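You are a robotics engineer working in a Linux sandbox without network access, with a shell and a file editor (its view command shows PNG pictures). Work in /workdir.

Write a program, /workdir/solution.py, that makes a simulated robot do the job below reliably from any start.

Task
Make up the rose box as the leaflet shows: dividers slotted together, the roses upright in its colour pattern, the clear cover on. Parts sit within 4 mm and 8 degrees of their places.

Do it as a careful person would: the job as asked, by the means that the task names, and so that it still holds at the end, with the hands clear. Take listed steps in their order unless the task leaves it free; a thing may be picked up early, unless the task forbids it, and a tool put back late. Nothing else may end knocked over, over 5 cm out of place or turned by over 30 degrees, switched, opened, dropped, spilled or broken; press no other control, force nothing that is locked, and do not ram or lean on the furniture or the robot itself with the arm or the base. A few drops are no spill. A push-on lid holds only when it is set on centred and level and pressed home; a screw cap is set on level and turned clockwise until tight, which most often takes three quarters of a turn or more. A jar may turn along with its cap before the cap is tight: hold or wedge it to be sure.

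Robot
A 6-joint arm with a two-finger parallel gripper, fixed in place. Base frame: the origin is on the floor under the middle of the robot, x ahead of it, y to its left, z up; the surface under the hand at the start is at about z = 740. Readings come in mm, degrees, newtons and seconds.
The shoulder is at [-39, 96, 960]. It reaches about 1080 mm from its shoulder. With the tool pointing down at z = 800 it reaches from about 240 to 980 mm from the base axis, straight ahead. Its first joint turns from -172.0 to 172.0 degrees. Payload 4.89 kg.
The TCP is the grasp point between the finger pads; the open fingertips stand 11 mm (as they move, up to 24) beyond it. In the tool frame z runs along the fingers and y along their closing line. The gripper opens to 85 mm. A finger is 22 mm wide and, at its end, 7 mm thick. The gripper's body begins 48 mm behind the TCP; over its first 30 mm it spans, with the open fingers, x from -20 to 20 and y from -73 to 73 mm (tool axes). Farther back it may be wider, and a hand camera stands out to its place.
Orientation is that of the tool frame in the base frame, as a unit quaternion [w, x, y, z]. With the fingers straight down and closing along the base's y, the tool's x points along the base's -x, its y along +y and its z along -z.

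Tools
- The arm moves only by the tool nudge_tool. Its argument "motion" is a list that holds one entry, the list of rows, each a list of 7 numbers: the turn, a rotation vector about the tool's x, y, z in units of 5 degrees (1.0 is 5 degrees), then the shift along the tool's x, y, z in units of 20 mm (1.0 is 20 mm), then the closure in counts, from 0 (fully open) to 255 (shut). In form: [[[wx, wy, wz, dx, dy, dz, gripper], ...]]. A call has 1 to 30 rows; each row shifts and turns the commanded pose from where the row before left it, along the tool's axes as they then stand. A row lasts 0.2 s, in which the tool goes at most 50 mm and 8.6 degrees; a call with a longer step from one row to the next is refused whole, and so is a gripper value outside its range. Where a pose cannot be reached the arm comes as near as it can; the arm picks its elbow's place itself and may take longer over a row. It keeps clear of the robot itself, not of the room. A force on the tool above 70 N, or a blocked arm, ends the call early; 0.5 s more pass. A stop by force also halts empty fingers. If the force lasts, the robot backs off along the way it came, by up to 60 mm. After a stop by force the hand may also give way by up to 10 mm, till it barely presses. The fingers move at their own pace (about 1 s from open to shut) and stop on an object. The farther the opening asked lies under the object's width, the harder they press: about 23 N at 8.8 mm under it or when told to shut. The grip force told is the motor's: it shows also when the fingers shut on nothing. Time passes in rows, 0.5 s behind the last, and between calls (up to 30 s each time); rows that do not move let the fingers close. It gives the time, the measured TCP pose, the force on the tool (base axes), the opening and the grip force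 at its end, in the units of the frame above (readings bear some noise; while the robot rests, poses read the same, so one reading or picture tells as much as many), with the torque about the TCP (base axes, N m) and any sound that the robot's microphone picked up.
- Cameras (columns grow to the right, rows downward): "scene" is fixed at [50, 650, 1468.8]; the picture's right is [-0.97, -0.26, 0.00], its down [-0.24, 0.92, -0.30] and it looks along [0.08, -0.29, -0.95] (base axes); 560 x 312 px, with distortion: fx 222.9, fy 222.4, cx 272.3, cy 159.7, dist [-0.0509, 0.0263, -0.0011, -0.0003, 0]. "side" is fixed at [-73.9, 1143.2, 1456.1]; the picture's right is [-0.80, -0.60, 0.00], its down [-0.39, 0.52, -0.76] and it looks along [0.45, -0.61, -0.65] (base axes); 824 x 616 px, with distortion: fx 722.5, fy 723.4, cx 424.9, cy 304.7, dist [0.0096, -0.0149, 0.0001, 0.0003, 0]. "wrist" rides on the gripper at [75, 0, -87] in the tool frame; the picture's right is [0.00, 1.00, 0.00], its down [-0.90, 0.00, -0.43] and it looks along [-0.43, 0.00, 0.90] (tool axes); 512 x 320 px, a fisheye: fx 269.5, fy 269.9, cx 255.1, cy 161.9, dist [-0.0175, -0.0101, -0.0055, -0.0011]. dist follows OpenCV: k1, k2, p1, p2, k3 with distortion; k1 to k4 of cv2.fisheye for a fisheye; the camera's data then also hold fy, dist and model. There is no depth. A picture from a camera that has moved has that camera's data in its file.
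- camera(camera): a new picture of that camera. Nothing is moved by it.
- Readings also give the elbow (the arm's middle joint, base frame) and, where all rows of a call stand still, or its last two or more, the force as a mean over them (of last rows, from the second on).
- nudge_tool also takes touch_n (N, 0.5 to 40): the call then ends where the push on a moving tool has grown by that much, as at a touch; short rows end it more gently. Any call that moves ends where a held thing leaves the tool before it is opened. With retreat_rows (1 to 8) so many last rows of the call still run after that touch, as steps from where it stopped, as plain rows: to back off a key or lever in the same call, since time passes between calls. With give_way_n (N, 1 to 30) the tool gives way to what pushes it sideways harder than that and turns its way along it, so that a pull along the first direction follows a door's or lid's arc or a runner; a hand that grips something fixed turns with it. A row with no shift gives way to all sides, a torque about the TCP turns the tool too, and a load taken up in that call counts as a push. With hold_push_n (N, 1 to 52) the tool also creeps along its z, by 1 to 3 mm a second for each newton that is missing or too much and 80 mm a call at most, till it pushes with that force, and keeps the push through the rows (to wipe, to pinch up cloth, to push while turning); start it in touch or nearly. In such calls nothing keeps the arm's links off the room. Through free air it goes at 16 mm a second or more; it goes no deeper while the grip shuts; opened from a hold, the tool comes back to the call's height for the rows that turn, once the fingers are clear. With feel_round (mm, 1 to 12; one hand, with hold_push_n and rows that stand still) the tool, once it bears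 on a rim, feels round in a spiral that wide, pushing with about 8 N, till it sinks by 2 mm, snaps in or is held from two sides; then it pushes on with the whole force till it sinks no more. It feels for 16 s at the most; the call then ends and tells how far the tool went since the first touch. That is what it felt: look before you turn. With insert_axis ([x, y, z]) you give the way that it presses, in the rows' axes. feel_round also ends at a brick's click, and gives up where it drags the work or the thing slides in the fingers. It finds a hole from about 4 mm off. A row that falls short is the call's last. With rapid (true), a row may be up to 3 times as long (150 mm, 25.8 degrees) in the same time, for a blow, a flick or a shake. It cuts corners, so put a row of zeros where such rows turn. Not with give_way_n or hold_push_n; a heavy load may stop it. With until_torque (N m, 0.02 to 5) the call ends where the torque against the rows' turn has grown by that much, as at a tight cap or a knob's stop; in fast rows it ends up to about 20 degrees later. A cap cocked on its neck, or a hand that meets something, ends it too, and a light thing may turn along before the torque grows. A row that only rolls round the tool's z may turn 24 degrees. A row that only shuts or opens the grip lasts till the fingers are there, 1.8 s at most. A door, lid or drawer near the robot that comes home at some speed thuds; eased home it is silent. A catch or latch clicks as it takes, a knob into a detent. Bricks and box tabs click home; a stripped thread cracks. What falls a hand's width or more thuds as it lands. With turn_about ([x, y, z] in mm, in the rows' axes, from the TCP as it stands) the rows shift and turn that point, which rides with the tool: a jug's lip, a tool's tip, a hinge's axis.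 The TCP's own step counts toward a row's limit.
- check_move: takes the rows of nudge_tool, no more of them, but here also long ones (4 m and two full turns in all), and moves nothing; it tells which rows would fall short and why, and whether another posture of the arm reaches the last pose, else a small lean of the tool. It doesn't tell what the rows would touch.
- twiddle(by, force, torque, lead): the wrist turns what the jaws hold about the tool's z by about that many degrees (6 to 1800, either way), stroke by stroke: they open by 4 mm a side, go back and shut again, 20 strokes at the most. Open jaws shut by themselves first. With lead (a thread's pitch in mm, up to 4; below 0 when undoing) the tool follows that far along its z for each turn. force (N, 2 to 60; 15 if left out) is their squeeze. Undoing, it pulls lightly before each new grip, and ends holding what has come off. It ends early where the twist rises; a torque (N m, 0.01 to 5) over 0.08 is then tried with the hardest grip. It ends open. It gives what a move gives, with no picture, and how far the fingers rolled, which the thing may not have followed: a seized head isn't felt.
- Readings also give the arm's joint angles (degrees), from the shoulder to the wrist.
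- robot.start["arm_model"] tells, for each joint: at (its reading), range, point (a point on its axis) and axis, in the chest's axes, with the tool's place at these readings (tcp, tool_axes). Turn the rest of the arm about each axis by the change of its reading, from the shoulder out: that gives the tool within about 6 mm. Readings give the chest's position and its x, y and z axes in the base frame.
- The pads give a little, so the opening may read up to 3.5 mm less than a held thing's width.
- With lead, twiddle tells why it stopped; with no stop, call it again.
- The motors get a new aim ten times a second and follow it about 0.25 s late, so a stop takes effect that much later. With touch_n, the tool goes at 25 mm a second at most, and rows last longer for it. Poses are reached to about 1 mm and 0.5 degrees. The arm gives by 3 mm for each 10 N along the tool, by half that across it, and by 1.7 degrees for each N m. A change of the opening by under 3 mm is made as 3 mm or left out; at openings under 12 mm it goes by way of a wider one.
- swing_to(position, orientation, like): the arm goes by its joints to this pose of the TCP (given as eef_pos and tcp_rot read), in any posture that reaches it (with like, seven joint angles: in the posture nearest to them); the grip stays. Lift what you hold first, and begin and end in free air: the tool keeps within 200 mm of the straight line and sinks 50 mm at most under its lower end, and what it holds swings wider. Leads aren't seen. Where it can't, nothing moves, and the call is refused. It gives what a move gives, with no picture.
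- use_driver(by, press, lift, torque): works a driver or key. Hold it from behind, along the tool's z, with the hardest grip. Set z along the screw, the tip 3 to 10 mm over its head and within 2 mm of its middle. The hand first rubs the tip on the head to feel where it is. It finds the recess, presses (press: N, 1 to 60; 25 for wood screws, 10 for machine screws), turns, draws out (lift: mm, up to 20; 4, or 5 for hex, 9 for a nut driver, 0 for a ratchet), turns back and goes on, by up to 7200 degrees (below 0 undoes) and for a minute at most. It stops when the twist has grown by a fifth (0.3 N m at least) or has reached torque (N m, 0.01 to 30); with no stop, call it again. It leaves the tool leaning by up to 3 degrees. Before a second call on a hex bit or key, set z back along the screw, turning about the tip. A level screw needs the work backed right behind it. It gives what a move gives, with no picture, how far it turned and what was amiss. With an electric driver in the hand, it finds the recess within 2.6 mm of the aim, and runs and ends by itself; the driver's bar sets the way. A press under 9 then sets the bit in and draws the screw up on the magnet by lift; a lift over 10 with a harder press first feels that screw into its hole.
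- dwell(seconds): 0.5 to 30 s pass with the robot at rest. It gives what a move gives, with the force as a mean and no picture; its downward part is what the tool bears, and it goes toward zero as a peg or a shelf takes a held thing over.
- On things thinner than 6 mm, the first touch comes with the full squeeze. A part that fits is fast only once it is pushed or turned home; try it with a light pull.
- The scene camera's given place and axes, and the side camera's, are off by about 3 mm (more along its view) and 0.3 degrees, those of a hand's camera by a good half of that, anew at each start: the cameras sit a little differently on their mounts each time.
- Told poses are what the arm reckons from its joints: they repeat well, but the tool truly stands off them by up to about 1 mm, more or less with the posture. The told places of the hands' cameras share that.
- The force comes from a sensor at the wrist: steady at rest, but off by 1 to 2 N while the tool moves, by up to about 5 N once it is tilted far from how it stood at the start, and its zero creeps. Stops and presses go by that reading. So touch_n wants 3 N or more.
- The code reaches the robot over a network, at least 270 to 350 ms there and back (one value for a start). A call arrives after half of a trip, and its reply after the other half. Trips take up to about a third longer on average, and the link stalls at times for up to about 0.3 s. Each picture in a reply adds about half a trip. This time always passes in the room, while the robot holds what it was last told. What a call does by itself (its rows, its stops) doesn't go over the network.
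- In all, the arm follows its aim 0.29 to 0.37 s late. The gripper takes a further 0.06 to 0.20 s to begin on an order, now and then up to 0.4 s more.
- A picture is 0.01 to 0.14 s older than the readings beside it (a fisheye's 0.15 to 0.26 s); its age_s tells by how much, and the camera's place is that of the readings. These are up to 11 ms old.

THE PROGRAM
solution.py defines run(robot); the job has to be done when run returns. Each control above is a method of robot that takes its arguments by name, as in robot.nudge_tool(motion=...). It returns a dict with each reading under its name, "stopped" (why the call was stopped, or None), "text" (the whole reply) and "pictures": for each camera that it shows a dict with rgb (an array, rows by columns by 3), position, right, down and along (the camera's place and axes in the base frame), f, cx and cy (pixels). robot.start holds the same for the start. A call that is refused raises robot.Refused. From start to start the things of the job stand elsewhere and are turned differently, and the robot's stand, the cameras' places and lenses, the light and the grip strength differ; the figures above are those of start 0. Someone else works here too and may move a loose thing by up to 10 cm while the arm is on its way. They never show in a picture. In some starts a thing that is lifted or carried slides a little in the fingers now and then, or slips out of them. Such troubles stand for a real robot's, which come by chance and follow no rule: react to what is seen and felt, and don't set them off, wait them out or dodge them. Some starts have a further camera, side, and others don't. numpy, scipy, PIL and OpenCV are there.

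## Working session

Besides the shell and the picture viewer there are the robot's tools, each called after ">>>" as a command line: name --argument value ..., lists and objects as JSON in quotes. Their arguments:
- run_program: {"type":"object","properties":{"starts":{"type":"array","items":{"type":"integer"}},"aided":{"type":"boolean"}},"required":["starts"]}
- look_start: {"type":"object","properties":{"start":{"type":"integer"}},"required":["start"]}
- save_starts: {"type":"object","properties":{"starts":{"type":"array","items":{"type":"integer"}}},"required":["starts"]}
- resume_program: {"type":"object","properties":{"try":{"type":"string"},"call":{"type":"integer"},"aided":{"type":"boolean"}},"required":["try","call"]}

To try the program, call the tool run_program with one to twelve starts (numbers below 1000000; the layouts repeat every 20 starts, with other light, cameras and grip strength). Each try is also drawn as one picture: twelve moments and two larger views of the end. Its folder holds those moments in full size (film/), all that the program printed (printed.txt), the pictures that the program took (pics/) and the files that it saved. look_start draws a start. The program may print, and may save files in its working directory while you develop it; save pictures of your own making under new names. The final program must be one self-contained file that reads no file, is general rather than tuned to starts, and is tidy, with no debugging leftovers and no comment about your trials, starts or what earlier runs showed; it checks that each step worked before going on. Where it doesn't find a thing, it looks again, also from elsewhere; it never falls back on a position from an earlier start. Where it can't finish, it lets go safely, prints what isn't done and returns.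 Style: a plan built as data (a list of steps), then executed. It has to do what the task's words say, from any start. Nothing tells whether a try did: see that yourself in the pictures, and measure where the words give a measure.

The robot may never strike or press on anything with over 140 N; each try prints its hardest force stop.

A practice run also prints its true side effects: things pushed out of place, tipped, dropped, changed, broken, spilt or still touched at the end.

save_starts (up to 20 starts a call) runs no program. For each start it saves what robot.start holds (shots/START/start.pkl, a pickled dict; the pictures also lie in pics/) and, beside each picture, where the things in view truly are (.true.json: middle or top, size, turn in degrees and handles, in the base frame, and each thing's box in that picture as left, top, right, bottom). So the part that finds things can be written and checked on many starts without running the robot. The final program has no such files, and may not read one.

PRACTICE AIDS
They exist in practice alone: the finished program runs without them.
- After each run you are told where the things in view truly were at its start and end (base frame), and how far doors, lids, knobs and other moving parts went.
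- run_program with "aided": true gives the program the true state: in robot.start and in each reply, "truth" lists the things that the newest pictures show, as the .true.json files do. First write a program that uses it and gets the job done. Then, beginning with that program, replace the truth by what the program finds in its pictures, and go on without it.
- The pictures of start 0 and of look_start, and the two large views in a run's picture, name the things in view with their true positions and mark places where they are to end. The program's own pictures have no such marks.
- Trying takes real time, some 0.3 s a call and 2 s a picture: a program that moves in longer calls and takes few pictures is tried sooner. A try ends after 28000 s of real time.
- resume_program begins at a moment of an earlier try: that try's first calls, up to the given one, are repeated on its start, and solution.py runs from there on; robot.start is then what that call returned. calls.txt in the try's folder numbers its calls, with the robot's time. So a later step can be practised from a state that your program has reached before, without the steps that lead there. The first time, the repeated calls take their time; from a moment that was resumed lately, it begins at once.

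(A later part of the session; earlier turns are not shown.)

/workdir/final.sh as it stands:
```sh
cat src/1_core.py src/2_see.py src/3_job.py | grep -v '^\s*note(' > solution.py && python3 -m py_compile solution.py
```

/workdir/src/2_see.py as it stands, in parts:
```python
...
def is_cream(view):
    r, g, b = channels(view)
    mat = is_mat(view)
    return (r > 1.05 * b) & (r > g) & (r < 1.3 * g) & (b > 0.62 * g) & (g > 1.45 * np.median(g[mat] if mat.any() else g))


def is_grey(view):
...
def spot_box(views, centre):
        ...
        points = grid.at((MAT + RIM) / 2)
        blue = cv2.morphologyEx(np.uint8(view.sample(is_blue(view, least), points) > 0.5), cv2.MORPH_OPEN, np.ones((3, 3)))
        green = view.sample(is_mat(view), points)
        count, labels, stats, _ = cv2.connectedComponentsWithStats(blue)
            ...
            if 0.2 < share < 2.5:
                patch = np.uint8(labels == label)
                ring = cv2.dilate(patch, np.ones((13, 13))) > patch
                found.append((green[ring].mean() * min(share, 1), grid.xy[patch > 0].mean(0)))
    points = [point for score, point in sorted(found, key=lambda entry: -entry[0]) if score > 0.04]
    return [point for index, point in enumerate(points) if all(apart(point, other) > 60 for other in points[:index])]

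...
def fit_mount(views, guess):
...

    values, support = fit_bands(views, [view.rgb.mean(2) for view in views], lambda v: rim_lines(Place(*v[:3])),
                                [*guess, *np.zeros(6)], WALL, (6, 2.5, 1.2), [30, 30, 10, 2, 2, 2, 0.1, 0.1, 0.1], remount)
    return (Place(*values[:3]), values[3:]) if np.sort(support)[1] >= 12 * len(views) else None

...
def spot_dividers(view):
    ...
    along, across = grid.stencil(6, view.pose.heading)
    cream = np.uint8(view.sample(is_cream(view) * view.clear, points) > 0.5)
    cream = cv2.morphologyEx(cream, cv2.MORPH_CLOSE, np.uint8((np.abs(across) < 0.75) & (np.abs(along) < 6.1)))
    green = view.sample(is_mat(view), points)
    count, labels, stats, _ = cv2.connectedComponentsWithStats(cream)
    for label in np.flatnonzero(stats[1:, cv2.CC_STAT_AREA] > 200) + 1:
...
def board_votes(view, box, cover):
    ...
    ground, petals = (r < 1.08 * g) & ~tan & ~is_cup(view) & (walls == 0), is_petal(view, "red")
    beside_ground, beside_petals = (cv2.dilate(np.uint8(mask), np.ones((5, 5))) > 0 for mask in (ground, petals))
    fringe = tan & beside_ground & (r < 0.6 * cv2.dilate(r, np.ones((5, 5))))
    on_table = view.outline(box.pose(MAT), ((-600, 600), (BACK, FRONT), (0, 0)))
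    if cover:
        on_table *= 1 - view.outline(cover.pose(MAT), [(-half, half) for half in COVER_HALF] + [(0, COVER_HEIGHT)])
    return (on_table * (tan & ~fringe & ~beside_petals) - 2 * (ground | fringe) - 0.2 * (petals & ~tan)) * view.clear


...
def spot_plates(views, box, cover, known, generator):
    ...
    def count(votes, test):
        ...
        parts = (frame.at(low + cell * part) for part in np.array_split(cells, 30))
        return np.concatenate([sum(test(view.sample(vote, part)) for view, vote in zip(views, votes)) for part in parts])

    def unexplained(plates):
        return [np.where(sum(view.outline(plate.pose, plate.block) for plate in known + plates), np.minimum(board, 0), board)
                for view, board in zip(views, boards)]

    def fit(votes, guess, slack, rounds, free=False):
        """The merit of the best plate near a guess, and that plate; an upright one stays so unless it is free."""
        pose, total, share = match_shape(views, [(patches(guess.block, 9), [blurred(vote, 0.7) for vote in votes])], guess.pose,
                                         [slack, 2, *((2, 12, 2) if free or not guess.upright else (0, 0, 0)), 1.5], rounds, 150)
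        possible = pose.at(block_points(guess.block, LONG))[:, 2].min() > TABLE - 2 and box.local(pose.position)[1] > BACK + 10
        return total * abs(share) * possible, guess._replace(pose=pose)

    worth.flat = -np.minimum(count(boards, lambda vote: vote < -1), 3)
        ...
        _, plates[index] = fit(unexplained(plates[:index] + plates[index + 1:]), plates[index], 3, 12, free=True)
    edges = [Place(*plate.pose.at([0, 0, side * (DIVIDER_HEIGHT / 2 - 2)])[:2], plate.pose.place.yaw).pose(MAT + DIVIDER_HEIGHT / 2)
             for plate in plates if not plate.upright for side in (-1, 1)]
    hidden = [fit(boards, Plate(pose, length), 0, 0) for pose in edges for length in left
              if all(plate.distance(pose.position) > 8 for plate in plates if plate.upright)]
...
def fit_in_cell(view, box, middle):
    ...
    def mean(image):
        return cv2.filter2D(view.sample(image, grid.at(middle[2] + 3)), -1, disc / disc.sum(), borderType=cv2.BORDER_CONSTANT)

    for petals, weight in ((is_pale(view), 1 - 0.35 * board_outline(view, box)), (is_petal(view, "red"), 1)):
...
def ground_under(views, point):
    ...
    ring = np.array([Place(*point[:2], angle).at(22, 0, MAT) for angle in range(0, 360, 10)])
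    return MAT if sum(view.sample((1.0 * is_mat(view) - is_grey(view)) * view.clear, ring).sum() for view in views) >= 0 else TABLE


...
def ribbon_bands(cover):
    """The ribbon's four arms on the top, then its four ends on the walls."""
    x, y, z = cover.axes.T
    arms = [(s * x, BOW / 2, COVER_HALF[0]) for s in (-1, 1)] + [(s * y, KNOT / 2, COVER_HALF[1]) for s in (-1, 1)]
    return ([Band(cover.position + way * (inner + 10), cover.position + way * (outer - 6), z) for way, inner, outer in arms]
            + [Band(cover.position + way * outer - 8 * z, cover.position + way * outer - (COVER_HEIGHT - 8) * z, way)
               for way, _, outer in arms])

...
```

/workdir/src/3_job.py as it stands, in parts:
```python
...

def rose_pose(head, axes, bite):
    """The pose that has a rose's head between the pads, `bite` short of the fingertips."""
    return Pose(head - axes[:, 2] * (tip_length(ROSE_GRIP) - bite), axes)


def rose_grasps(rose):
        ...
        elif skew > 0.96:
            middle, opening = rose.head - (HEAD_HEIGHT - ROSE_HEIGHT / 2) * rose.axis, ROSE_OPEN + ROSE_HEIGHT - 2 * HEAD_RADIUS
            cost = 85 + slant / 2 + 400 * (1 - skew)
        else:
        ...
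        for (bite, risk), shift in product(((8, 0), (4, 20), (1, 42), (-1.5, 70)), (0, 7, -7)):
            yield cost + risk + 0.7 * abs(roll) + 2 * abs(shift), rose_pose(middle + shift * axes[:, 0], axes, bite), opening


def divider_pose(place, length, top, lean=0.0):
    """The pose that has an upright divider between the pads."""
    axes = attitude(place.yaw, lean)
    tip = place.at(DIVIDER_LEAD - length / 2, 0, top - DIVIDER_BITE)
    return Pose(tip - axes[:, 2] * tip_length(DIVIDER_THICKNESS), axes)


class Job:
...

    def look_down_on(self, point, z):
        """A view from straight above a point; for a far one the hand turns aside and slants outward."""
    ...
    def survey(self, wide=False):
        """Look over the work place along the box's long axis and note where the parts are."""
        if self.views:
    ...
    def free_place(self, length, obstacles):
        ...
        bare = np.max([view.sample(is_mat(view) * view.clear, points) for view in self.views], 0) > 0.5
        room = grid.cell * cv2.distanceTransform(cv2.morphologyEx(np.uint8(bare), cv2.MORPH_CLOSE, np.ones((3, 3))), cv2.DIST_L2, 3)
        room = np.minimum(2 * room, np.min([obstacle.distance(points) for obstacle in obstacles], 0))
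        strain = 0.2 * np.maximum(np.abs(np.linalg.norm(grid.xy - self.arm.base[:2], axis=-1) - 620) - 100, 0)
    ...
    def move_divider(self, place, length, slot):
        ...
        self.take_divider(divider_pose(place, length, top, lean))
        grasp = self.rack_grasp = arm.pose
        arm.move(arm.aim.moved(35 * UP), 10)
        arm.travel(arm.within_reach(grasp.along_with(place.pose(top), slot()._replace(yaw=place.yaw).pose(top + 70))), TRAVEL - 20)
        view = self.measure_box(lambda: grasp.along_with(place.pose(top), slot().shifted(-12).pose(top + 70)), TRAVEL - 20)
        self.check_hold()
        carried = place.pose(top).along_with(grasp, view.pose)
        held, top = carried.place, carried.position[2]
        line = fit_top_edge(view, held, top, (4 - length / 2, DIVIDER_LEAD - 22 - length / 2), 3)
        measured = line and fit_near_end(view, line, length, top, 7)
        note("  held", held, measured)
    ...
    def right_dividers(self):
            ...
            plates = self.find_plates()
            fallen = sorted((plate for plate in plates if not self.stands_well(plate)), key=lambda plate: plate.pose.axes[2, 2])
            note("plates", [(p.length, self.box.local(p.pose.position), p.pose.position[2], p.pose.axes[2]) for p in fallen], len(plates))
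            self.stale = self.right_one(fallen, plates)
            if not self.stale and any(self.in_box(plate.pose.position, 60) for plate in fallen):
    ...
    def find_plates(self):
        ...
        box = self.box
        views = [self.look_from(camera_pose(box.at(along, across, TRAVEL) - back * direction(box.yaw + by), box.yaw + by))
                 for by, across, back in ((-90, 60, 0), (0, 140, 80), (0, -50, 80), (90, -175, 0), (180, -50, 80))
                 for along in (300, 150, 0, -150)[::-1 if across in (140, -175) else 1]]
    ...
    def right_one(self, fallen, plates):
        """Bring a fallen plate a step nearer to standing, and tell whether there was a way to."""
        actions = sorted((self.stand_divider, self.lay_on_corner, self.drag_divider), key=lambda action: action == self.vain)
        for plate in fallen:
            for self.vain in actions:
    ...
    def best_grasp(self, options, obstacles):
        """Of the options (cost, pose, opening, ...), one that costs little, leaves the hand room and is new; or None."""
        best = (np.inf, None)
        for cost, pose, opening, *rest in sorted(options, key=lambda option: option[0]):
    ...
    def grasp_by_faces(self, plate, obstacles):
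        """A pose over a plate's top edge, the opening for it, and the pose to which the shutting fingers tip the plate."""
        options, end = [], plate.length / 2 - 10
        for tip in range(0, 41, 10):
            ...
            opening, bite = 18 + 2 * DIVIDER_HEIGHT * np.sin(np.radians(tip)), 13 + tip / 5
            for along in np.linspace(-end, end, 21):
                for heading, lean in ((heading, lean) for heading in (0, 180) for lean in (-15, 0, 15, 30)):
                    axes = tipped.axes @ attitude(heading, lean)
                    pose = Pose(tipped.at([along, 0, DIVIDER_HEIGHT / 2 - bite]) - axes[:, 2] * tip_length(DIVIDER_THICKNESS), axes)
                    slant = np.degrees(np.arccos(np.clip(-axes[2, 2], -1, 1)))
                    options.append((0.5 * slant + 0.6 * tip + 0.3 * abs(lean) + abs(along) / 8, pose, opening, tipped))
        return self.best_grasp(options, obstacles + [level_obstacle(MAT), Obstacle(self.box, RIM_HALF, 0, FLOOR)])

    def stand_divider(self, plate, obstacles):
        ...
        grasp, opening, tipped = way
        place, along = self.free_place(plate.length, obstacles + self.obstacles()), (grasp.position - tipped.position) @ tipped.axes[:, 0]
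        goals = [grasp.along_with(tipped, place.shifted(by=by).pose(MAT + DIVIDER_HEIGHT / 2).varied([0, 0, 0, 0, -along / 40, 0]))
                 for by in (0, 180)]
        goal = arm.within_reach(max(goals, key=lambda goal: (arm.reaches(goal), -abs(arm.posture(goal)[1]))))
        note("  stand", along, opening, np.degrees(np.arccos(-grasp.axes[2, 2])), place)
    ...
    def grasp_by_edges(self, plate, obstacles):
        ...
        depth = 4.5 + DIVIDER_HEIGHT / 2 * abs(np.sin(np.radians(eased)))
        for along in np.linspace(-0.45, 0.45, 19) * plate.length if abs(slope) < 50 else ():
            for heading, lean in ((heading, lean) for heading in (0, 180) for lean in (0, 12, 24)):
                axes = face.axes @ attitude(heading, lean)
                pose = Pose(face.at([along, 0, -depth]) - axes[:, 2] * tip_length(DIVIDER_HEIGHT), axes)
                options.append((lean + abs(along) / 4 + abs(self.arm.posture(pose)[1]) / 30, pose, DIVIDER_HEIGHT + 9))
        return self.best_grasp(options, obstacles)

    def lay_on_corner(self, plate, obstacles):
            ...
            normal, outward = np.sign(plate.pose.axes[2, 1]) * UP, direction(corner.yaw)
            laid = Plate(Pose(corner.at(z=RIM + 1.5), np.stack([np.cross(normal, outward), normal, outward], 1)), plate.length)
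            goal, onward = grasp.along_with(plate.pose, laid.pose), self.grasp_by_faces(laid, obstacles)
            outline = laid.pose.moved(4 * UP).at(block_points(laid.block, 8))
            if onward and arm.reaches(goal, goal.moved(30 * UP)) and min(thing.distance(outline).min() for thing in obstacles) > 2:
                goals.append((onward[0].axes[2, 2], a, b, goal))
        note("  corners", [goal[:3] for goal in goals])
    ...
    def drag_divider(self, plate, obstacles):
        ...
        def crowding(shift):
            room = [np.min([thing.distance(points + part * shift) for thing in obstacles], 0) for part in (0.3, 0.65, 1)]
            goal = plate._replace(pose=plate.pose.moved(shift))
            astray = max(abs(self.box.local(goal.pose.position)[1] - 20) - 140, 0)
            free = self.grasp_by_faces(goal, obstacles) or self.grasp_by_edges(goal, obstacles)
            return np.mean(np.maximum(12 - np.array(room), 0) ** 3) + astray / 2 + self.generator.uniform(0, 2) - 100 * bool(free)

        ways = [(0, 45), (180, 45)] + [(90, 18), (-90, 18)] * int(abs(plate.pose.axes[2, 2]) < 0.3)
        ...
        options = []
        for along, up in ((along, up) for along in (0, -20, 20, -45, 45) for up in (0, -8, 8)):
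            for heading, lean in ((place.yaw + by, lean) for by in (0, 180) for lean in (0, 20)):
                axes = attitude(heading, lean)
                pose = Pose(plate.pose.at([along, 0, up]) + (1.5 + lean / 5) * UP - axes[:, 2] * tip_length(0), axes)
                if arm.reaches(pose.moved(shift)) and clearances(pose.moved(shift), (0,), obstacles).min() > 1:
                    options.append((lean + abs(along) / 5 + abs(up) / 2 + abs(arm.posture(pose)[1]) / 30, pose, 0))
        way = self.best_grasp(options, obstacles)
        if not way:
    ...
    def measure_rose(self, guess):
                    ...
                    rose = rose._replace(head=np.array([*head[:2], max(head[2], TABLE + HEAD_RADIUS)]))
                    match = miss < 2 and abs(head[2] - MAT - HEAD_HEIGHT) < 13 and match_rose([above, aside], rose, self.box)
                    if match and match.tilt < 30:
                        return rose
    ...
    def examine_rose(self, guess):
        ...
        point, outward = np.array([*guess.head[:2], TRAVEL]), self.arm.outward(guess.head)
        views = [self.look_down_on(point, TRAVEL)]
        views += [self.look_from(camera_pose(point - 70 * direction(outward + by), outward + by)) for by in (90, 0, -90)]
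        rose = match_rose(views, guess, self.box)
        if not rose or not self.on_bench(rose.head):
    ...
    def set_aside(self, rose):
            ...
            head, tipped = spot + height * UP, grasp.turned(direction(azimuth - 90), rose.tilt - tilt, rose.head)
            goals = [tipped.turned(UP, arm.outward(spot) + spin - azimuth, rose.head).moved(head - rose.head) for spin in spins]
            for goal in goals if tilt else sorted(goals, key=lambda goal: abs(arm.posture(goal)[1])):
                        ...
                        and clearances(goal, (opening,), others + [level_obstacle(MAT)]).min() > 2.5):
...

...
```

```bash
cd /workdir && cp -r src src_v35 && python3 - <<'E'
from ed import sub
sub('src/1_core.py',
('''            rows = [[*np.degrees(Rotation.from_matrix(a.axes.T @ b.axes).as_rotvec()) / 5,
                     *a.axes.T @ (b.position - a.position) / 20, self.opening] for a, b in zip([self.aim, *batch], batch)]
''','''            rows = [[*np.degrees(Rotation.from_matrix(a.axes.T @ b.axes).as_rotvec()) / 5,
                     *a.axes.T @ (b.position - a.position) / 20, self.opening]
                    for a, b in zip([self.aim, *batch], batch)]
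'''),
('''        return errors

    for leeway in leeways:''','''        return errors

    def residuals(values):
        return np.concatenate([*misses(values), 0.4 * (values - guess) / spread])

    for leeway in leeways:'''),
('''            parameters = least_squares(lambda values: np.concatenate([*misses(values), 0.4 * (values - guess) / spread]),
                                       parameters, loss="cauchy", f_scale=scale).x
''','''            parameters = least_squares(residuals, parameters, loss="cauchy", f_scale=scale).x
'''),
('''        found.append(np.stack([radius * ways + height * UP, np.pi * radius / count * (upward * ways - outward * UP)], 1))
''','''        areas = np.pi * radius / count * (upward * ways - outward * UP)
        found.append(np.stack([radius * ways + height * UP, areas], 1))
'''),
('''        collected, _ = tally(guess.at(tries[:, :3]), guess.axes @ Rotation.from_rotvec(np.radians(tries[:, 3:])).as_matrix())
''','''        collected, _ = tally(*guess.varied(tries))
'''),
('''        """The pose shifted along and turned about its own axes, by three values each."""
        return Pose(self.at(values[:3]), self.axes @ Rotation.from_rotvec(np.radians(values[3:])).as_matrix())
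''','''        """The pose shifted along and turned about its own axes, by three values each."""
        shift, rotation = np.split(np.asarray(values, float), 2, axis=-1)
        return Pose(self.at(shift), self.axes @ Rotation.from_rotvec(np.radians(rotation)).as_matrix())
'''),
('''def blurred(image, sigma):
    return cv2.GaussianBlur(np.asarray(image, np.float32), (0, 0), sigma)
''','''def blurred(image, sigma):
    return cv2.GaussianBlur(np.asarray(image, np.float32), (0, 0), sigma)


def morphed(mask, operation, kernel=np.ones((3, 3))):
    return cv2.morphologyEx(np.uint8(mask), operation, np.uint8(kernel))


def grown(mask, size):
    return morphed(mask, cv2.MORPH_DILATE, np.ones((size, size))) > 0
'''))
sub('src/2_see.py',
('''    mat = is_mat(view)
    return (r > 1.05 * b) & (r > g) & (r < 1.3 * g) & (b > 0.62 * g) & (g > 1.45 * np.median(g[mat] if mat.any() else g))
''','''    mat = is_mat(view)
    bright = g > 1.45 * np.median(g[mat] if mat.any() else g)
    return bright & (r > 1.05 * b) & (r > g) & (r < 1.3 * g) & (b > 0.62 * g)
'''),
('''        blue = cv2.morphologyEx(np.uint8(view.sample(is_blue(view, least), points) > 0.5), cv2.MORPH_OPEN, np.ones((3, 3)))
''','''        blue = morphed(view.sample(is_blue(view, least), points) > 0.5, cv2.MORPH_OPEN)
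'''),
('''                patch = np.uint8(labels == label)
                ring = cv2.dilate(patch, np.ones((13, 13))) > patch
                found.append((green[ring].mean() * min(share, 1), grid.xy[patch > 0].mean(0)))
''','''                patch = labels == label
                found.append((green[grown(patch, 13) & ~patch].mean() * min(share, 1), grid.xy[patch].mean(0)))
'''),
('''    values, support = fit_bands(views, [view.rgb.mean(2) for view in views], lambda v: rim_lines(Place(*v[:3])),
                                [*guess, *np.zeros(6)], WALL, (6, 2.5, 1.2), [30, 30, 10, 2, 2, 2, 0.1, 0.1, 0.1], remount)
''','''    spread = [30, 30, 10, 2, 2, 2, 0.1, 0.1, 0.1]
    values, support = fit_bands(views, [view.rgb.mean(2) for view in views], lambda v: rim_lines(Place(*v[:3])),
                                [*guess, *np.zeros(6)], WALL, (6, 2.5, 1.2), spread, remount)
'''),
('''    cream = np.uint8(view.sample(is_cream(view) * view.clear, points) > 0.5)
    cream = cv2.morphologyEx(cream, cv2.MORPH_CLOSE, np.uint8((np.abs(across) < 0.75) & (np.abs(along) < 6.1)))
''','''    cream = view.sample(is_cream(view) * view.clear, points) > 0.5
    cream = morphed(cream, cv2.MORPH_CLOSE, (np.abs(across) < 0.75) & (np.abs(along) < 6.1))
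'''),
('''        patch = np.uint8(labels == label)
        (x, y), sizes, yaw = cv2.minAreaRect(np.float32(grid.xy[patch > 0]))
        ring = cv2.dilate(patch, np.ones((61, 61))) > patch
        if 90 < max(sizes) < LONG + 40 and min(sizes) < 160 and green[ring].mean() > 0.08:
''','''        patch = labels == label
        (x, y), sizes, yaw = cv2.minAreaRect(np.float32(grid.xy[patch]))
        if 90 < max(sizes) < LONG + 40 and min(sizes) < 160 and green[grown(patch, 61) & ~patch].mean() > 0.08:
'''),
('''    beside_ground, beside_petals = (cv2.dilate(np.uint8(mask), np.ones((5, 5))) > 0 for mask in (ground, petals))
    fringe = tan & beside_ground & (r < 0.6 * cv2.dilate(r, np.ones((5, 5))))
''','''    fringe = tan & grown(ground, 5) & (r < 0.6 * cv2.dilate(r, np.ones((5, 5))))
'''),
('''    return (on_table * (tan & ~fringe & ~beside_petals) - 2 * (ground | fringe) - 0.2 * (petals & ~tan)) * view.clear
''','''    return (on_table * (tan & ~fringe & ~grown(petals, 5)) - 2 * (ground | fringe) - 0.2 * (petals & ~tan)) * view.clear
'''),
('''        return np.concatenate([sum(test(view.sample(vote, part)) for view, vote in zip(views, votes)) for part in parts])
''','''        return np.concatenate([sum(test(view.sample(vote, part)) for view, vote in zip(views, votes))
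                               for part in parts])
'''),
('''        return [np.where(sum(view.outline(plate.pose, plate.block) for plate in known + plates), np.minimum(board, 0), board)
                for view, board in zip(views, boards)]

    def fit(votes, guess, slack, rounds, free=False):
        """The merit of the best plate near a guess, and that plate; an upright one stays so unless it is free."""
        pose, total, share = match_shape(views, [(patches(guess.block, 9), [blurred(vote, 0.7) for vote in votes])], guess.pose,
                                         [slack, 2, *((2, 12, 2) if free or not guess.upright else (0, 0, 0)), 1.5], rounds, 150)
        possible = pose.at(block_points(guess.block, LONG))[:, 2].min() > TABLE - 2 and box.local(pose.position)[1] > BACK + 10
        return total * abs(share) * possible, guess._replace(pose=pose)
''','''        outlines = (sum(view.outline(plate.pose, plate.block) for plate in known + plates) for view in views)
        return [np.where(outline, np.minimum(board, 0), board) for outline, board in zip(outlines, boards)]

    def fit(votes, guess, slack, rounds, free=False):
        """The merit of the best plate near a guess, and that plate; an upright one stays so unless it is free."""
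        part = patches(guess.block, 9), [blurred(vote, 0.7) for vote in votes]
        spread = [slack, 2, *((2, 12, 2) if free or not guess.upright else (0, 0, 0)), 1.5]
        pose, total, share = match_shape(views, [part], guess.pose, spread, rounds, 150)
        lowest = pose.at(block_points(guess.block, LONG))[:, 2].min()
        possible = lowest > TABLE - 2 and box.local(pose.position)[1] > BACK + 10
        return total * abs(share) * possible, guess._replace(pose=pose)
'''),
('''    edges = [Place(*plate.pose.at([0, 0, side * (DIVIDER_HEIGHT / 2 - 2)])[:2], plate.pose.place.yaw).pose(MAT + DIVIDER_HEIGHT / 2)
             for plate in plates if not plate.upright for side in (-1, 1)]
''','''    edges = [plate.pose.varied([0, 0, side * (DIVIDER_HEIGHT / 2 - 2), 0, 0, 0]).place.pose(MAT + DIVIDER_HEIGHT / 2)
             for plate in plates if not plate.upright for side in (-1, 1)]
'''),
('''        return cv2.filter2D(view.sample(image, grid.at(middle[2] + 3)), -1, disc / disc.sum(), borderType=cv2.BORDER_CONSTANT)
''','''        from_above = view.sample(image, grid.at(middle[2] + 3))
        return cv2.filter2D(from_above, -1, disc / disc.sum(), borderType=cv2.BORDER_CONSTANT)
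'''),
('''    return MAT if sum(view.sample((1.0 * is_mat(view) - is_grey(view)) * view.clear, ring).sum() for view in views) >= 0 else TABLE
''','''    votes = sum(view.sample((1.0 * is_mat(view) - is_grey(view)) * view.clear, ring).sum() for view in views)
    return MAT if votes >= 0 else TABLE
'''),
('''    x, y, z = cover.axes.T
''','''    middle, (x, y, z) = cover.position, cover.axes.T
'''),
('''    return ([Band(cover.position + way * (inner + 10), cover.position + way * (outer - 6), z) for way, inner, outer in arms]
            + [Band(cover.position + way * outer - 8 * z, cover.position + way * outer - (COVER_HEIGHT - 8) * z, way)
''','''    return ([Band(middle + way * (inner + 10), middle + way * (outer - 6), z) for way, inner, outer in arms]
            + [Band(middle + way * outer - 8 * z, middle + way * outer - (COVER_HEIGHT - 8) * z, way)
'''))
sub('src/3_job.py',
('''            middle, opening = rose.head - (HEAD_HEIGHT - ROSE_HEIGHT / 2) * rose.axis, ROSE_OPEN + ROSE_HEIGHT - 2 * HEAD_RADIUS
''','''            middle = rose.head - (HEAD_HEIGHT - ROSE_HEIGHT / 2) * rose.axis
            opening = ROSE_OPEN + ROSE_HEIGHT - 2 * HEAD_RADIUS
'''),
('''            yield cost + risk + 0.7 * abs(roll) + 2 * abs(shift), rose_pose(middle + shift * axes[:, 0], axes, bite), opening
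''','''            pose = rose_pose(middle + shift * axes[:, 0], axes, bite)
            yield cost + risk + 0.7 * abs(roll) + 2 * abs(shift), pose, opening
'''),
('''along the box's long axis and note where the parts are''','''along the box's long axis and list where the parts are'''),
('''        room = grid.cell * cv2.distanceTransform(cv2.morphologyEx(np.uint8(bare), cv2.MORPH_CLOSE, np.ones((3, 3))), cv2.DIST_L2, 3)
''','''        room = grid.cell * cv2.distanceTransform(morphed(bare, cv2.MORPH_CLOSE), cv2.DIST_L2, 3)
'''),
('''        grasp = self.rack_grasp = arm.pose
        arm.move(arm.aim.moved(35 * UP), 10)
        arm.travel(arm.within_reach(grasp.along_with(place.pose(top), slot()._replace(yaw=place.yaw).pose(top + 70))), TRAVEL - 20)
        view = self.measure_box(lambda: grasp.along_with(place.pose(top), slot().shifted(-12).pose(top + 70)), TRAVEL - 20)
''','''        grasp = self.rack_grasp = arm.pose

        def holding_over(where):
            return grasp.along_with(place.pose(top), where.pose(top + 70))

        arm.move(arm.aim.moved(35 * UP), 10)
        arm.travel(arm.within_reach(holding_over(slot()._replace(yaw=place.yaw))), TRAVEL - 20)
        view = self.measure_box(lambda: holding_over(slot().shifted(-12)), TRAVEL - 20)
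'''),
('''            fallen = sorted((plate for plate in plates if not self.stands_well(plate)), key=lambda plate: plate.pose.axes[2, 2])
''','''            fallen = sorted((plate for plate in plates if not self.stands_well(plate)),
                            key=lambda plate: plate.pose.axes[2, 2])
'''),
('''        views = [self.look_from(camera_pose(box.at(along, across, TRAVEL) - back * direction(box.yaw + by), box.yaw + by))
''','''        views = [self.look_at(box.at(along, across, TRAVEL), box.yaw + by, back)
'''),
('''    def look_down_on(self, point, z):''','''    def look_at(self, point, heading, back=0.0):
        """A view along a heading, with the camera so far back from a point and the TCP at its height."""
        return self.look_from(camera_pose(point - back * direction(heading), heading), point[2])

    def look_down_on(self, point, z):'''),
('''        actions = sorted((self.stand_divider, self.lay_on_corner, self.drag_divider), key=lambda action: action == self.vain)
''','''        actions = [self.stand_divider, self.lay_on_corner, self.drag_divider]
        actions.sort(key=lambda action: action == self.vain)
'''),
('''        """Of the options (cost, pose, opening, ...), one that costs little, leaves the hand room and is new; or None."""
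''','''        """Of the options (cost, pose, opening, ...), a cheap and new one that leaves the hand room; or None."""
'''),
('''        """A pose over a plate's top edge, the opening for it, and the pose to which the shutting fingers tip the plate."""
''','''        """A pose over a plate's top edge, the opening for it, and the pose to which the fingers tip the plate."""
'''),
('''            for along in np.linspace(-end, end, 21):
                for heading, lean in ((heading, lean) for heading in (0, 180) for lean in (-15, 0, 15, 30)):
                    axes = tipped.axes @ attitude(heading, lean)
                    pose = Pose(tipped.at([along, 0, DIVIDER_HEIGHT / 2 - bite]) - axes[:, 2] * tip_length(DIVIDER_THICKNESS), axes)
                    slant = np.degrees(np.arccos(np.clip(-axes[2, 2], -1, 1)))
                    options.append((0.5 * slant + 0.6 * tip + 0.3 * abs(lean) + abs(along) / 8, pose, opening, tipped))
''','''            for along, heading, lean in product(np.linspace(-end, end, 21), (0, 180), (-15, 0, 15, 30)):
                axes = tipped.axes @ attitude(heading, lean)
                pose = tips_at(tipped.at([along, 0, DIVIDER_HEIGHT / 2 - bite]), axes, DIVIDER_THICKNESS)
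                slant = np.degrees(np.arccos(np.clip(-axes[2, 2], -1, 1)))
                options.append((0.5 * slant + 0.6 * tip + 0.3 * abs(lean) + abs(along) / 8, pose, opening, tipped))
'''),
('''def rose_pose(head, axes, bite):
    """The pose that has a rose's head between the pads, `bite` short of the fingertips."""
    return Pose(head - axes[:, 2] * (tip_length(ROSE_GRIP) - bite), axes)
''','''def tips_at(point, axes, opening):
    """The pose that has the fingertips at a point when the fingers stand at this opening."""
    return Pose(point - axes[:, 2] * tip_length(opening), axes)


def rose_pose(head, axes, bite):
    """The pose that has a rose's head between the pads, `bite` short of the fingertips."""
    return tips_at(head + bite * axes[:, 2], axes, ROSE_GRIP)
'''),
('''    axes = attitude(place.yaw, lean)
    tip = place.at(DIVIDER_LEAD - length / 2, 0, top - DIVIDER_BITE)
    return Pose(tip - axes[:, 2] * tip_length(DIVIDER_THICKNESS), axes)
''','''    point = place.at(DIVIDER_LEAD - length / 2, 0, top - DIVIDER_BITE)
    return tips_at(point, attitude(place.yaw, lean), DIVIDER_THICKNESS)
'''),
('''            axes = attitude(place.yaw, lean)
            pose = Pose(place.at(z=top + 11 * np.sin(np.radians(lean))) - tip_length(0) * axes[:, 2], axes)
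''','''            pose = tips_at(place.at(z=top + 11 * np.sin(np.radians(lean))), attitude(place.yaw, lean), 0)
'''),
('''        place, along = self.free_place(plate.length, obstacles + self.obstacles()), (grasp.position - tipped.position) @ tipped.axes[:, 0]
        goals = [grasp.along_with(tipped, place.shifted(by=by).pose(MAT + DIVIDER_HEIGHT / 2).varied([0, 0, 0, 0, -along / 40, 0]))
                 for by in (0, 180)]
''','''        place = self.free_place(plate.length, obstacles + self.obstacles())
        along = (grasp.position - tipped.position) @ tipped.axes[:, 0]
        standing = [place.shifted(by=by).pose(MAT + DIVIDER_HEIGHT / 2) for by in (0, 180)]
        goals = [grasp.along_with(tipped, pose.varied([0, 0, 0, 0, -along / 40, 0])) for pose in standing]
'''),
('''        for along in np.linspace(-0.45, 0.45, 19) * plate.length if abs(slope) < 50 else ():
            for heading, lean in ((heading, lean) for heading in (0, 180) for lean in (0, 12, 24)):
                axes = face.axes @ attitude(heading, lean)
                pose = Pose(face.at([along, 0, -depth]) - axes[:, 2] * tip_length(DIVIDER_HEIGHT), axes)
                options.append((lean + abs(along) / 4 + abs(self.arm.posture(pose)[1]) / 30, pose, DIVIDER_HEIGHT + 9))
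        return self.best_grasp(options, obstacles)
''','''        for along, heading, lean in product(np.linspace(-0.45, 0.45, 19) * plate.length, (0, 180), (0, 12, 24)):
            pose = tips_at(face.at([along, 0, -depth]), face.axes @ attitude(heading, lean), DIVIDER_HEIGHT)
            options.append((lean + abs(along) / 4 + abs(self.arm.posture(pose)[1]) / 30, pose, DIVIDER_HEIGHT + 9))
        return self.best_grasp(options, obstacles) if abs(slope) < 50 else None
'''),
('''            laid = Plate(Pose(corner.at(z=RIM + 1.5), np.stack([np.cross(normal, outward), normal, outward], 1)), plate.length)
''','''            axes = np.stack([np.cross(normal, outward), normal, outward], 1)
            laid = Plate(Pose(corner.at(z=RIM + 1.5), axes), plate.length)
'''),
('''            if onward and arm.reaches(goal, goal.moved(30 * UP)) and min(thing.distance(outline).min() for thing in obstacles) > 2:
''','''            room = min(thing.distance(outline).min() for thing in obstacles)
            if onward and room > 2 and arm.reaches(goal, goal.moved(30 * UP)):
'''),
('''            room = [np.min([thing.distance(points + part * shift) for thing in obstacles], 0) for part in (0.3, 0.65, 1)]
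''','''            swept = np.concatenate([points + part * shift for part in (0.3, 0.65, 1)])
            squeeze = np.mean(np.maximum(12 - np.min([thing.distance(swept) for thing in obstacles], 0), 0) ** 3)
'''),
('''            return np.mean(np.maximum(12 - np.array(room), 0) ** 3) + astray / 2 + self.generator.uniform(0, 2) - 100 * bool(free)
''','''            return squeeze + astray / 2 + self.generator.uniform(0, 2) - 100 * bool(free)
'''),
('''        for along, up in ((along, up) for along in (0, -20, 20, -45, 45) for up in (0, -8, 8)):
            for heading, lean in ((place.yaw + by, lean) for by in (0, 180) for lean in (0, 20)):
                axes = attitude(heading, lean)
                pose = Pose(plate.pose.at([along, 0, up]) + (1.5 + lean / 5) * UP - axes[:, 2] * tip_length(0), axes)
                if arm.reaches(pose.moved(shift)) and clearances(pose.moved(shift), (0,), obstacles).min() > 1:
                    options.append((lean + abs(along) / 5 + abs(up) / 2 + abs(arm.posture(pose)[1]) / 30, pose, 0))
''','''        for along, up, by, lean in product((0, -20, 20, -45, 45), (0, -8, 8), (0, 180), (0, 20)):
            pose = tips_at(plate.pose.at([along, 0, up]) + (1.5 + lean / 5) * UP, attitude(place.yaw + by, lean), 0)
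            if arm.reaches(pose.moved(shift)) and clearances(pose.moved(shift), (0,), obstacles).min() > 1:
                options.append((lean + abs(along) / 5 + abs(up) / 2 + abs(arm.posture(pose)[1]) / 30, pose, 0))
'''),
('''                    match = miss < 2 and abs(head[2] - MAT - HEAD_HEIGHT) < 13 and match_rose([above, aside], rose, self.box)
''','''                    may_stand = miss < 2 and abs(head[2] - MAT - HEAD_HEIGHT) < 13
                    match = may_stand and match_rose([above, aside], rose, self.box)
'''),
('''        views = [self.look_down_on(point, TRAVEL)]
        views += [self.look_from(camera_pose(point - 70 * direction(outward + by), outward + by)) for by in (90, 0, -90)]
''','''        views = [self.look_down_on(point, TRAVEL), *(self.look_at(point, outward + by, 70) for by in (90, 0, -90))]
'''),
('''            goals = [tipped.turned(UP, arm.outward(spot) + spin - azimuth, rose.head).moved(head - rose.head) for spin in spins]
''','''            goals = [tipped.turned(UP, arm.outward(spot) + spin - azimuth, rose.head).moved(head - rose.head)
                     for spin in spins]
'''),
('''            views = [self.look_from(camera_pose(box.at(along, across, SURVEY - 20), box.yaw + by), SURVEY - 20)
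''','''            views = [self.look_at(box.at(along, across, SURVEY - 20), box.yaw + by)
'''),
('''            self.upset = any(self.is_astray(rose) and self.tries_at(rose) < 3 and self.set_aside(rose) for rose in roses)
''','''            self.upset = any(self.set_aside(rose) for rose in roses if self.is_astray(rose) and self.tries_at(rose) < 3)
'''),
('''        outward = self.arm.outward(guess)
        views = [self.look_from(camera_pose(guess.at(z=SURVEY - 20) - 70 * direction(outward + by), outward + by), SURVEY - 20)
                 for by in (90, -90)]
''','''        views = [self.look_at(guess.at(z=SURVEY - 20), self.arm.outward(guess) + by, 70) for by in (90, -90)]
'''),
('''        for lean, bites in [(lean, bites) for lean in (0, 8, 16, 24, 32) for bites in ROSE_BITES]:
''','''        for lean, bites in product((0, 8, 16, 24, 32), ROSE_BITES):
'''))
E
sh final.sh; awk 'length>120{print FILENAME":"FNR": "$0}' solution.py; cat t57.py; cat rl.py | head -40; head -c 1500 runs/042_start281/calls.txt
```

```text
from lab import *
import re,time
exec(open('src/3_job.py').read())
st=pickle.load(open('shots/0/start.pkl','rb'))
class R: start=st; Refused=Exception
def case(run,box,head,axis,filled=(),roses=()):
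    j=Job(R); j.box=j.bench=box; j.views=views(run)[5:10]; j.filled=set(filled); j.roses=[Rose('red',np.array(h,float),UP) for h in roses]
    j.take_rose=lambda rose,pose,o: None
    j.arm.rise=lambda z:None
    j.put_rose=lambda c,pose,head: print('   goal',head,pose.axes[:,2],pose.axes[:,1],j.arm.posture(pose)[1])
    t=time.time()
    print('   ',j.set_aside(Rose('pink',np.array(head,float),np.array(axis,float))),'%.1fs'%(time.time()-t))
ax=lambda az,t: direction(az)*np.sin(np.radians(t))+UP*np.cos(np.radians(t))
B=Place(525,425,90)
case('030_start229',B,[330,600,770.5],ax(-110,81))
for az in (87,0,-45,143,-127): case('030_start229',B,[558,892,761.5],ax(az,81))
print('along wall'); case('030_start229',B,B.at(20,88+1+21.5,770.5),ax(90,81))
print('end wall'); case('030_start229',B,B.at(117+1+21.5,0,770.5),ax(0,81))
print('head to wall'); case('030_start229',B,B.at(0,88+1+19,770.5),ax(0,81))
print('wedged'); case('030_start225',Place(674.8,-524.6,90.06),[608.8,-447.2,799.6],ax(-89,62))
cells=[c[1:] for c in ROSES]
print('wedged full'); case('030_start225',Place(674.8,-524.6,90.06),[608.8,-447.2,799.6],ax(-89,62),cells[:11])
print('in cell'); case('030_start229',B,B.at(29,0,794),UP,[c for c in cells if c!=(29,0)])
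print('perched'); case('030_start229',B,B.at(0,29,828),ax(40,7),cells)
print('stacked'); case('030_start229',B,B.at(200,100,845),ax(40,3),cells,[B.at(200,100,789),B.at(262,100,789)])
from lab import *
import re,time
RUNS=['033_start240','034_start258','035_start245','036_start243','037_start225']
def load(r):
    vs=views(r); txt=open(f'runs/{r}/dev.txt').read()
    box=Place(*eval(re.findall(r'^box P(\(.*?\))',txt,re.M)[0]))
    T=[]
    for v in vs:
        T+=[t for t in v.log['truth'] or [] if 'rose' in t['name'] and all(np.linalg.norm(np.subtract(t['centre'],o['centre']))>5 for o in T)]
    odd=[t for t in T if t['tilt']>15 or t['centre'][2]>786][0]
    return dict(box=box,survey=vs[5:10],round=vs[10:30],rows=vs[30:38],near=vs[38:42],T=T,odd=odd)
1 4.1 s nudge_tool
2 4.5 s camera
3 7.5 s nudge_tool
4 7.8 s camera
5 11.3 s nudge_tool
6 11.6 s camera
7 15.1 s nudge_tool
8 15.4 s camera
9 18.9 s nudge_tool
10 19.2 s camera
11 25.1 s nudge_tool
12 25.4 s camera
13 27.1 s nudge_tool
14 27.4 s camera
15 30.4 s nudge_tool
16 30.8 s camera
17 33.0 s nudge_tool
18 33.3 s camera
19 35.5 s nudge_tool
20 35.8 s camera
21 41.5 s nudge_tool
22 41.9 s camera
23 45.5 s nudge_tool
24 45.8 s camera
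25 47.6 s nudge_tool
26 47.9 s camera
27 49.9 s nudge_tool
28 52.2 s nudge_tool
29 53.7 s nudge_tool
30 55.8 s nudge_tool
31 57.5 s nudge_tool
32 59.0 s nudge_tool
33 60.5 s nudge_tool
34 61.6 s nudge_tool
35 65.1 s nudge_tool
36 65.5 s camera
37 70.6 s nudge_tool
38 71.0 s camera
39 73.8 s nudge_tool
40 74.1 s camera
41 76.2 s nudge_tool
42 76.6 s camera
43 78.8 s nudge_tool
44 79.2 s camera
45 81.3 s nudge_tool
46 81.6 s camera
47 86.9 s nudge_tool
48 87.3 s camera
49 90.2 s nudge_tool
50 90.6 s camera
51 92.7 s nudge_tool
52 93.0 s camera
53 95.1 s nudge_tool
54 95.4 s camera
55 98.9 s nudge_tool
56 99.3 s camera
57 102.2 s nudge_tool
58 102.5 s camera
59 104.8 s nudge_tool
60 105.1 s camera
61 107.2 s nudge_tool
62 107.5 s camera
63 109.8 s nudge_tool
64 110.2 s camera
65 113.1 s nudge_tool
66 113.5 s camera
67 115.6 s nudge_tool
68 115.9 s camera
69 117.9 s nudge_tool
70 118.3 s camera
71 125.5 s nudge_tool
72 127.2 s nudge_tool
73 127.6 s camera
74 129.4 s nudge_tool
75 129.8 s camera
76 132.0 s nudge_tool
77 132.4 s camera
78 134.4 s 
```

```bash
cd /workdir && cat > replay.py <<'E'
import sys,re,json,glob,pickle,numpy as np,traceback
from PIL import Image
from scipy.spatial.transform import Rotation as Ro
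def loadpic(f):
    d=json.load(open(f[:-4]+'.json')); d['rgb']=np.array(Image.open(f).convert('RGB')); return d
class End(BaseException): pass
class Fake:
    class Refused(Exception): pass
    def __init__(s,run):
        s.calls={}
        for l in open(f'runs/{run}/dev.txt'):
            m=re.match(r'   #(\d+) t \S+ (\[.*?\]) F (\[.*?\]) M \[.*?\] w (\S+) \S+ (\{.*?\})? ?(.*)',l)
            if m: s.calls[int(m.group(1))]=dict(eef_pos=eval(m.group(2)),contact_force=eval(m.group(3)),gripper_width=float(m.group(4)),stopped=(m.group(6).strip() if m.group(6).strip().startswith('stopped') else None))
        s.L={l['n']:l for l in map(json.loads,open(f'runs/{run}/log.jsonl'))}
        fs=sorted([f for f in glob.glob(f'runs/{run}/pics/*.png') if '/000_' not in f],key=lambda f:int(f.split('/')[-1].split('_')[0]))
        s.files=dict(zip(sorted(s.L),fs[-len(s.L):]))
        s.start=pickle.load(open(f'shots/{int(run.split("start")[1])%20}/start.pkl','rb'))
        s.start['pictures']={f.split('_')[-1][:-4]:loadpic(f) for f in glob.glob(f'runs/{run}/pics/000_*.png')}
        w,x,y,z=s.start['tcp_rot']; s.R=Ro.from_quat([x,y,z,w]); s.n=0; s.out=[]
    def nudge_tool(s,motion,**kw):
        s.n+=1
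        if s.n not in s.calls: print('diverged (move) at',s.n); raise End
        rows=np.array(motion[0]); s.out.append((s.n,rows,kw)); r=dict(s.calls[s.n])
        for row in rows: s.R=s.R*Ro.from_rotvec(np.radians(row[:3]*5))
        if s.n+1 in s.L: w,x,y,z=s.L[s.n+1]['rot']; s.R=Ro.from_quat([x,y,z,w])
        x,y,z,w=s.R.as_quat(); r['tcp_rot']=[w,x,y,z]; return r
    def camera(s,camera):
        s.n+=1
        if s.n not in s.files: print('diverged (camera) at',s.n); raise End
        return {'pictures':{camera:loadpic(s.files[s.n])}}
def play(src,run):
    code='\n'.join(l for p in ('1_core','2_see','3_job') for l in open(f'{src}/{p}.py').read().split('\n') if not l.strip().startswith('note('))
    g={'__name__':'m'}; exec(compile(code,src,'exec'),g); F=Fake(run)
    try: g['run'](F)
    except End: pass
    print(src,run,'calls',F.n,'of',max(F.calls)); return F.out
if __name__=='__main__':
  for run in sys.argv[2:]:
    a,b=play(sys.argv[1],run),play('src',run)
    d=[(round(float(np.abs(x[1].sum(0)-y[1].sum(0))[:6].max()*20),2),x[0]) for x,y in zip(a,b) if x[2]==y[2]]
    print('  compared',len(d),'of',len(a),len(b),'largest',sorted(d)[-4:],flush=True)
E
ls shots | tr '\n' ' '; (timeout 570 python3 replay.py src_v35 042_start281 042_start290 > a.txt 2>&1 &  timeout 570 python3 replay.py src_v35 042_start289 042_start295 > b.txt 2>&1; wait); cat a.txt b.txt
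```

```text
0 1 10 11 12 13 14 15 16 17 18 19 2 3 4 5 6 7 8 9 slot in a long divider: stopped in row 4: the held thing left the tool
slot in a short divider: stopped in row 4: the held thing left the tool
set a white rose: the part isn't in the fingers
put the cover on: the arm doesn't get to its pose
keep the box open: the arm doesn't get to its pose
diverged (move) at 674
src_v35 042_start281 calls 674 of 769
slot in a long divider: stopped in row 4: the held thing left the tool
slot in a short divider: stopped in row 4: the held thing left the tool
set a white rose: the part isn't in the fingers
put the cover on: the arm doesn't get to its pose
keep the box open: the arm doesn't get to its pose
diverged (move) at 674
src 042_start281 calls 674 of 769
  compared 446 of 446 446 largest [(0.0, 670), (0.0, 671), (0.0, 672), (0.0, 673)]
set a red rose: the arm doesn't get to its pose
diverged (move) at 415
src_v35 042_start290 calls 415 of 489
set a red rose: the arm doesn't get to its pose
diverged (move) at 415
src 042_start290 calls 415 of 489
  compared 295 of 295 295 largest [(0.0, 411), (0.0, 412), (0.0, 413), (0.0, 414)]
diverged (move) at 20
src_v35 042_start289 calls 20 of 700
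diverged (move) at 20
src 042_start289 calls 20 of 700
  compared 10 of 10 10 largest [(0.0, 13), (0.0, 15), (0.0, 17), (0.0, 19)]
slot in a short divider: stopped in row 8: the held thing left the tool
stand fallen dividers up: the arm doesn't get to its pose
stand fallen dividers up: the arm doesn't get to its pose
stand fallen dividers up: the arm doesn't get to its pose
diverged (move) at 202
src_v35 042_start295 calls 202 of 639
slot in a short divider: stopped in row 8: the held thing left the tool
stand fallen dividers up: the arm doesn't get to its pose
stand fallen dividers up: the arm doesn't get to its pose
stand fallen dividers up: the arm doesn't get to its pose
diverged (move) at 202
src 042_start295 calls 202 of 639
  compared 142 of 142 142 largest [(0.0, 198), (0.0, 199), (0.0, 200), (0.0, 201)]
```

```bash
cd /workdir && cat > t81.py <<'E'
from replay import *
class Kin:
    class Refused(Exception): pass
    def __init__(s):
        s.start=pickle.load(open('shots/9/start.pkl','rb')); w,x,y,z=s.start['tcp_rot']; s.R=Ro.from_quat([x,y,z,w]); s.p=np.array(s.start['eef_pos'],float); s.out=[]
    def nudge_tool(s,motion,**kw):
        for row in np.array(motion[0]): s.p=s.p+s.R.apply(row[3:6]*20); s.R=s.R*Ro.from_rotvec(np.radians(row[:3]*5))
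        x,y,z,w=s.R.as_quat(); s.out.append([*s.p,*s.R.as_matrix()[2]]); return dict(eef_pos=s.p,tcp_rot=[w,x,y,z],contact_force=[0,0,0],gripper_width=3,stopped=None)
import lab
V=lab.views('030_start229')[5:10]
res={}
for src in ('src_v35','src'):
    code='\n'.join(l for p in ('1_core','2_see','3_job') for l in open(f'{src}/{p}.py').read().split('\n') if not l.strip().startswith('note('))
    g={'__name__':'m'}; exec(compile(code,src,'exec'),g); globals().update({k:v for k,v in g.items() if k[0]!='_'})
    B=Place(525,425,90); out=[]
    for u,v,z,roll,yaw in ((200,-60,750.5,90,10),(0,0,755.5,90,5),(0,-75,770,40,0),(250,60,765,20,30),(30,60,755.5,-90,0)):
        for act in ('stand_divider','lay_on_corner','drag_divider'):
            K=Kin(); j=Job(K); j.box=j.bench=B; j.views=V; j.check_hold=lambda:None; j.measure_divider=lambda *a:None
            p=Plate(B.shifted(u,v,yaw).pose(z).varied([0,0,0,roll,0,0]),SHORT)
            ok=getattr(j,act)(p,j.obstacles(divided=False)); out.append((ok,np.array(K.out)))
    res[src]=out
for a,b in zip(*res.values()): print(a[0],b[0],a[1].shape,a[1].shape==b[1].shape and (np.abs(a[1]-b[1]).max() if len(a[1]) else 0))
E
timeout 550 python3 t81.py
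```

```text
False False (0,) 0
True True (10, 6) 0.0
True True (4, 6) 0.0
False False (0,) 0
True True (10, 6) 0.0
True True (4, 6) 0.0
False False (0,) 0
False False (0,) 0
True True (4, 6) 0.0
True True (9, 6) 0.0
False False (0,) 0
True True (4, 6) 0.0
False False (0,) 0
False False (0,) 0
True True (4, 6) 0.0
```

```bash
cd /workdir && cat > unused.py <<'E'
import ast,re,collections
s=open('solution.py').read(); t=ast.parse(s)
names=collections.Counter(re.findall(r'[A-Za-z_]\w*',s))
defs=[n.name for n in ast.walk(t) if isinstance(n,(ast.FunctionDef,ast.ClassDef))]+[x.id for n in t.body if isinstance(n,ast.Assign) for tg in n.targets for x in ast.walk(tg) if isinstance(x,ast.Name)]+[a.name for n in t.body if isinstance(n,ast.ImportFrom) for a in n.names]
print('unused',[d for d in defs if names[d]<2])
for f in ast.walk(t):
    if isinstance(f,ast.FunctionDef):
        st={x.id for x in ast.walk(f) if isinstance(x,ast.Name) and isinstance(x.ctx,ast.Store)}|{a.arg for a in f.args.args}
        ld={x.id for x in ast.walk(f) if isinstance(x,ast.Name) and isinstance(x.ctx,ast.Load)}
        u=st-ld-{'_','self'}
        if u: print(f.name,u)
import builtins,symtable
g={}; exec(s,g)
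def walk(tb):
    for sy in tb.get_symbols():
        if sy.is_global() and sy.get_name() not in g and not hasattr(builtins,sy.get_name()): print('undefined',tb.get_name(),sy.get_name())
    for c in tb.get_children(): walk(c)
walk(symtable.symtable(s,'s','exec'))
attrs=collections.Counter(re.findall(r'\.(\w+)',s)); print([a for a in set(re.findall(r'self\.(\w+)',s)) if attrs[a]<2 and names[a]<2])
E
python3 unused.py; grep -n "#" solution.py | grep -v "^\S*# ---" | cut -c1-140
```

```text
unused ['run', 'on_level']
spot_dividers {'count'}
[]
16:# The work place.
19:FLOOR = MAT + 5                 # the inside of the box, and the ledge that bears the cover
21:TRAVEL = 900.0                  # the TCP clears everything here, also with a part in the hand
22:COVER_TRAVEL = 925.0            # the held cover clears the roses
24:BACK, FRONT = -185.0, 195.0     # across the box: how far the parts may lie from it
25:EDGE = 215.0                    # beyond this, nothing stays on the table
26:LEAFLET, LEAFLET_SLOPE = -221.0, 0.35   # where its foot stands, and how it leans back
28:# Sizes of the parts.
29:PITCH = 58.0                    # of the cells
30:RIM_HALF = (117.0, 88.0)        # middle lines of the box's walls
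35:SLOT_DEPTH = {LONG: 28.0, SHORT: 17.0}      # of the guides in the box, and of the notches
36:NOTCHES = {LONG: ((-PITCH, 0, PITCH), 1), SHORT: ((-PITCH / 2, PITCH / 2), -1)}     # along it; up or down
42:# The hand.
44:NEAREST, SPARE = 235.0, 4.0     # the least distance from the first joint, the least reach to spare
1167:DIVIDER_BITE, DIVIDER_LEAD = 15.0, 80.0     # the grip's depth, and its distance from the near end
1168:ROSE_OPEN, ROSE_GRIP = 52.0, 40.0           # paper roses bear only a light squeeze
1170:# How far the fingertips pass the middle of a rose's head, at taking and at placing.
1172:NUDGES = (0, 0.9, -0.9, 1.8, -1.8, 0.4, -0.4, 2.7, -2.7)    # sideways tries at a slot
1230:        self.filled = set()             # the cells that have their rose
1231:        self.held = None                # the part in the hand
1232:        self.rack_grasp = None          # the pose in which the latest divider was picked up
1233:        self.cover_spot = None          # where the cover stood before it was lifted
1234:        self.stood = []                 # fallen dividers that are seen to stand again
1235:        self.vain = None                # the way of righting a divider that was last tried in vain
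1236:        self.firmer = False             # whether the latest rose stayed behind when it was lifted
1237:        self.upset = False              # whether a rose may have come to rest on top of something
1238:        self.tried = []                 # the poses in which the fingers have been put to a part
1240:    # ---- looking
1397:    # ---- handling
1434:    # ---- the dividers
1556:    # ---- fallen dividers
1730:    # ---- the roses
1922:    # ---- the cover
2083:        except (Setback, ValueError) as setback:    # the latter from a fit that has nothing to go by
```

```bash
cd /workdir && python3 - <<'E'
from ed import sub
sub('src/1_core.py',('''    def on_level(self, pixels, z):
        rays = self.sights(pixels) @ self.axes
        return self.position + rays * ((z - self.position[2]) / rays[..., 2])[..., None]

''',''))
sub('src/2_see.py',('    count, labels, stats, _ = cv2.connectedComponentsWithStats(cream)','    _, labels, stats, _ = cv2.connectedComponentsWithStats(cream)'))
E
cat > t82.py <<'E'
from t65 import *
R={}
for r,box,n in allruns(): R[int(r.split('start')[1])%20]=(r,box)
ims=[]
for k in sorted(R):
    r,box=R[k]; V=first(r,150)
    u,s=np.meshgrid(np.arange(-190,190,1.2),np.arange(250,-30,-1.2))
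    P=np.array([box.x,box.y,TABLE])+u[...,None]*direction(box.yaw)*-1+(-221-s[...,None]*0.80)*direction(box.yaw+90)+s[...,None]*0.6*UP
    def sc(v):
        c=v.sample(v.clear,P[::6,::6]).mean(); return c/np.linalg.norm(v.position-P[110,150])**0.5
    v=max(V,key=sc); im=v.sample(v.rgb,P).copy(); cv2.putText(im,str(k),(3,18),0,0.6,(255,0,0),2); ims.append(im)
save(ims,'o.png',5,0.95)
E
timeout 500 python3 t82.py
```

```text
(no output)
```

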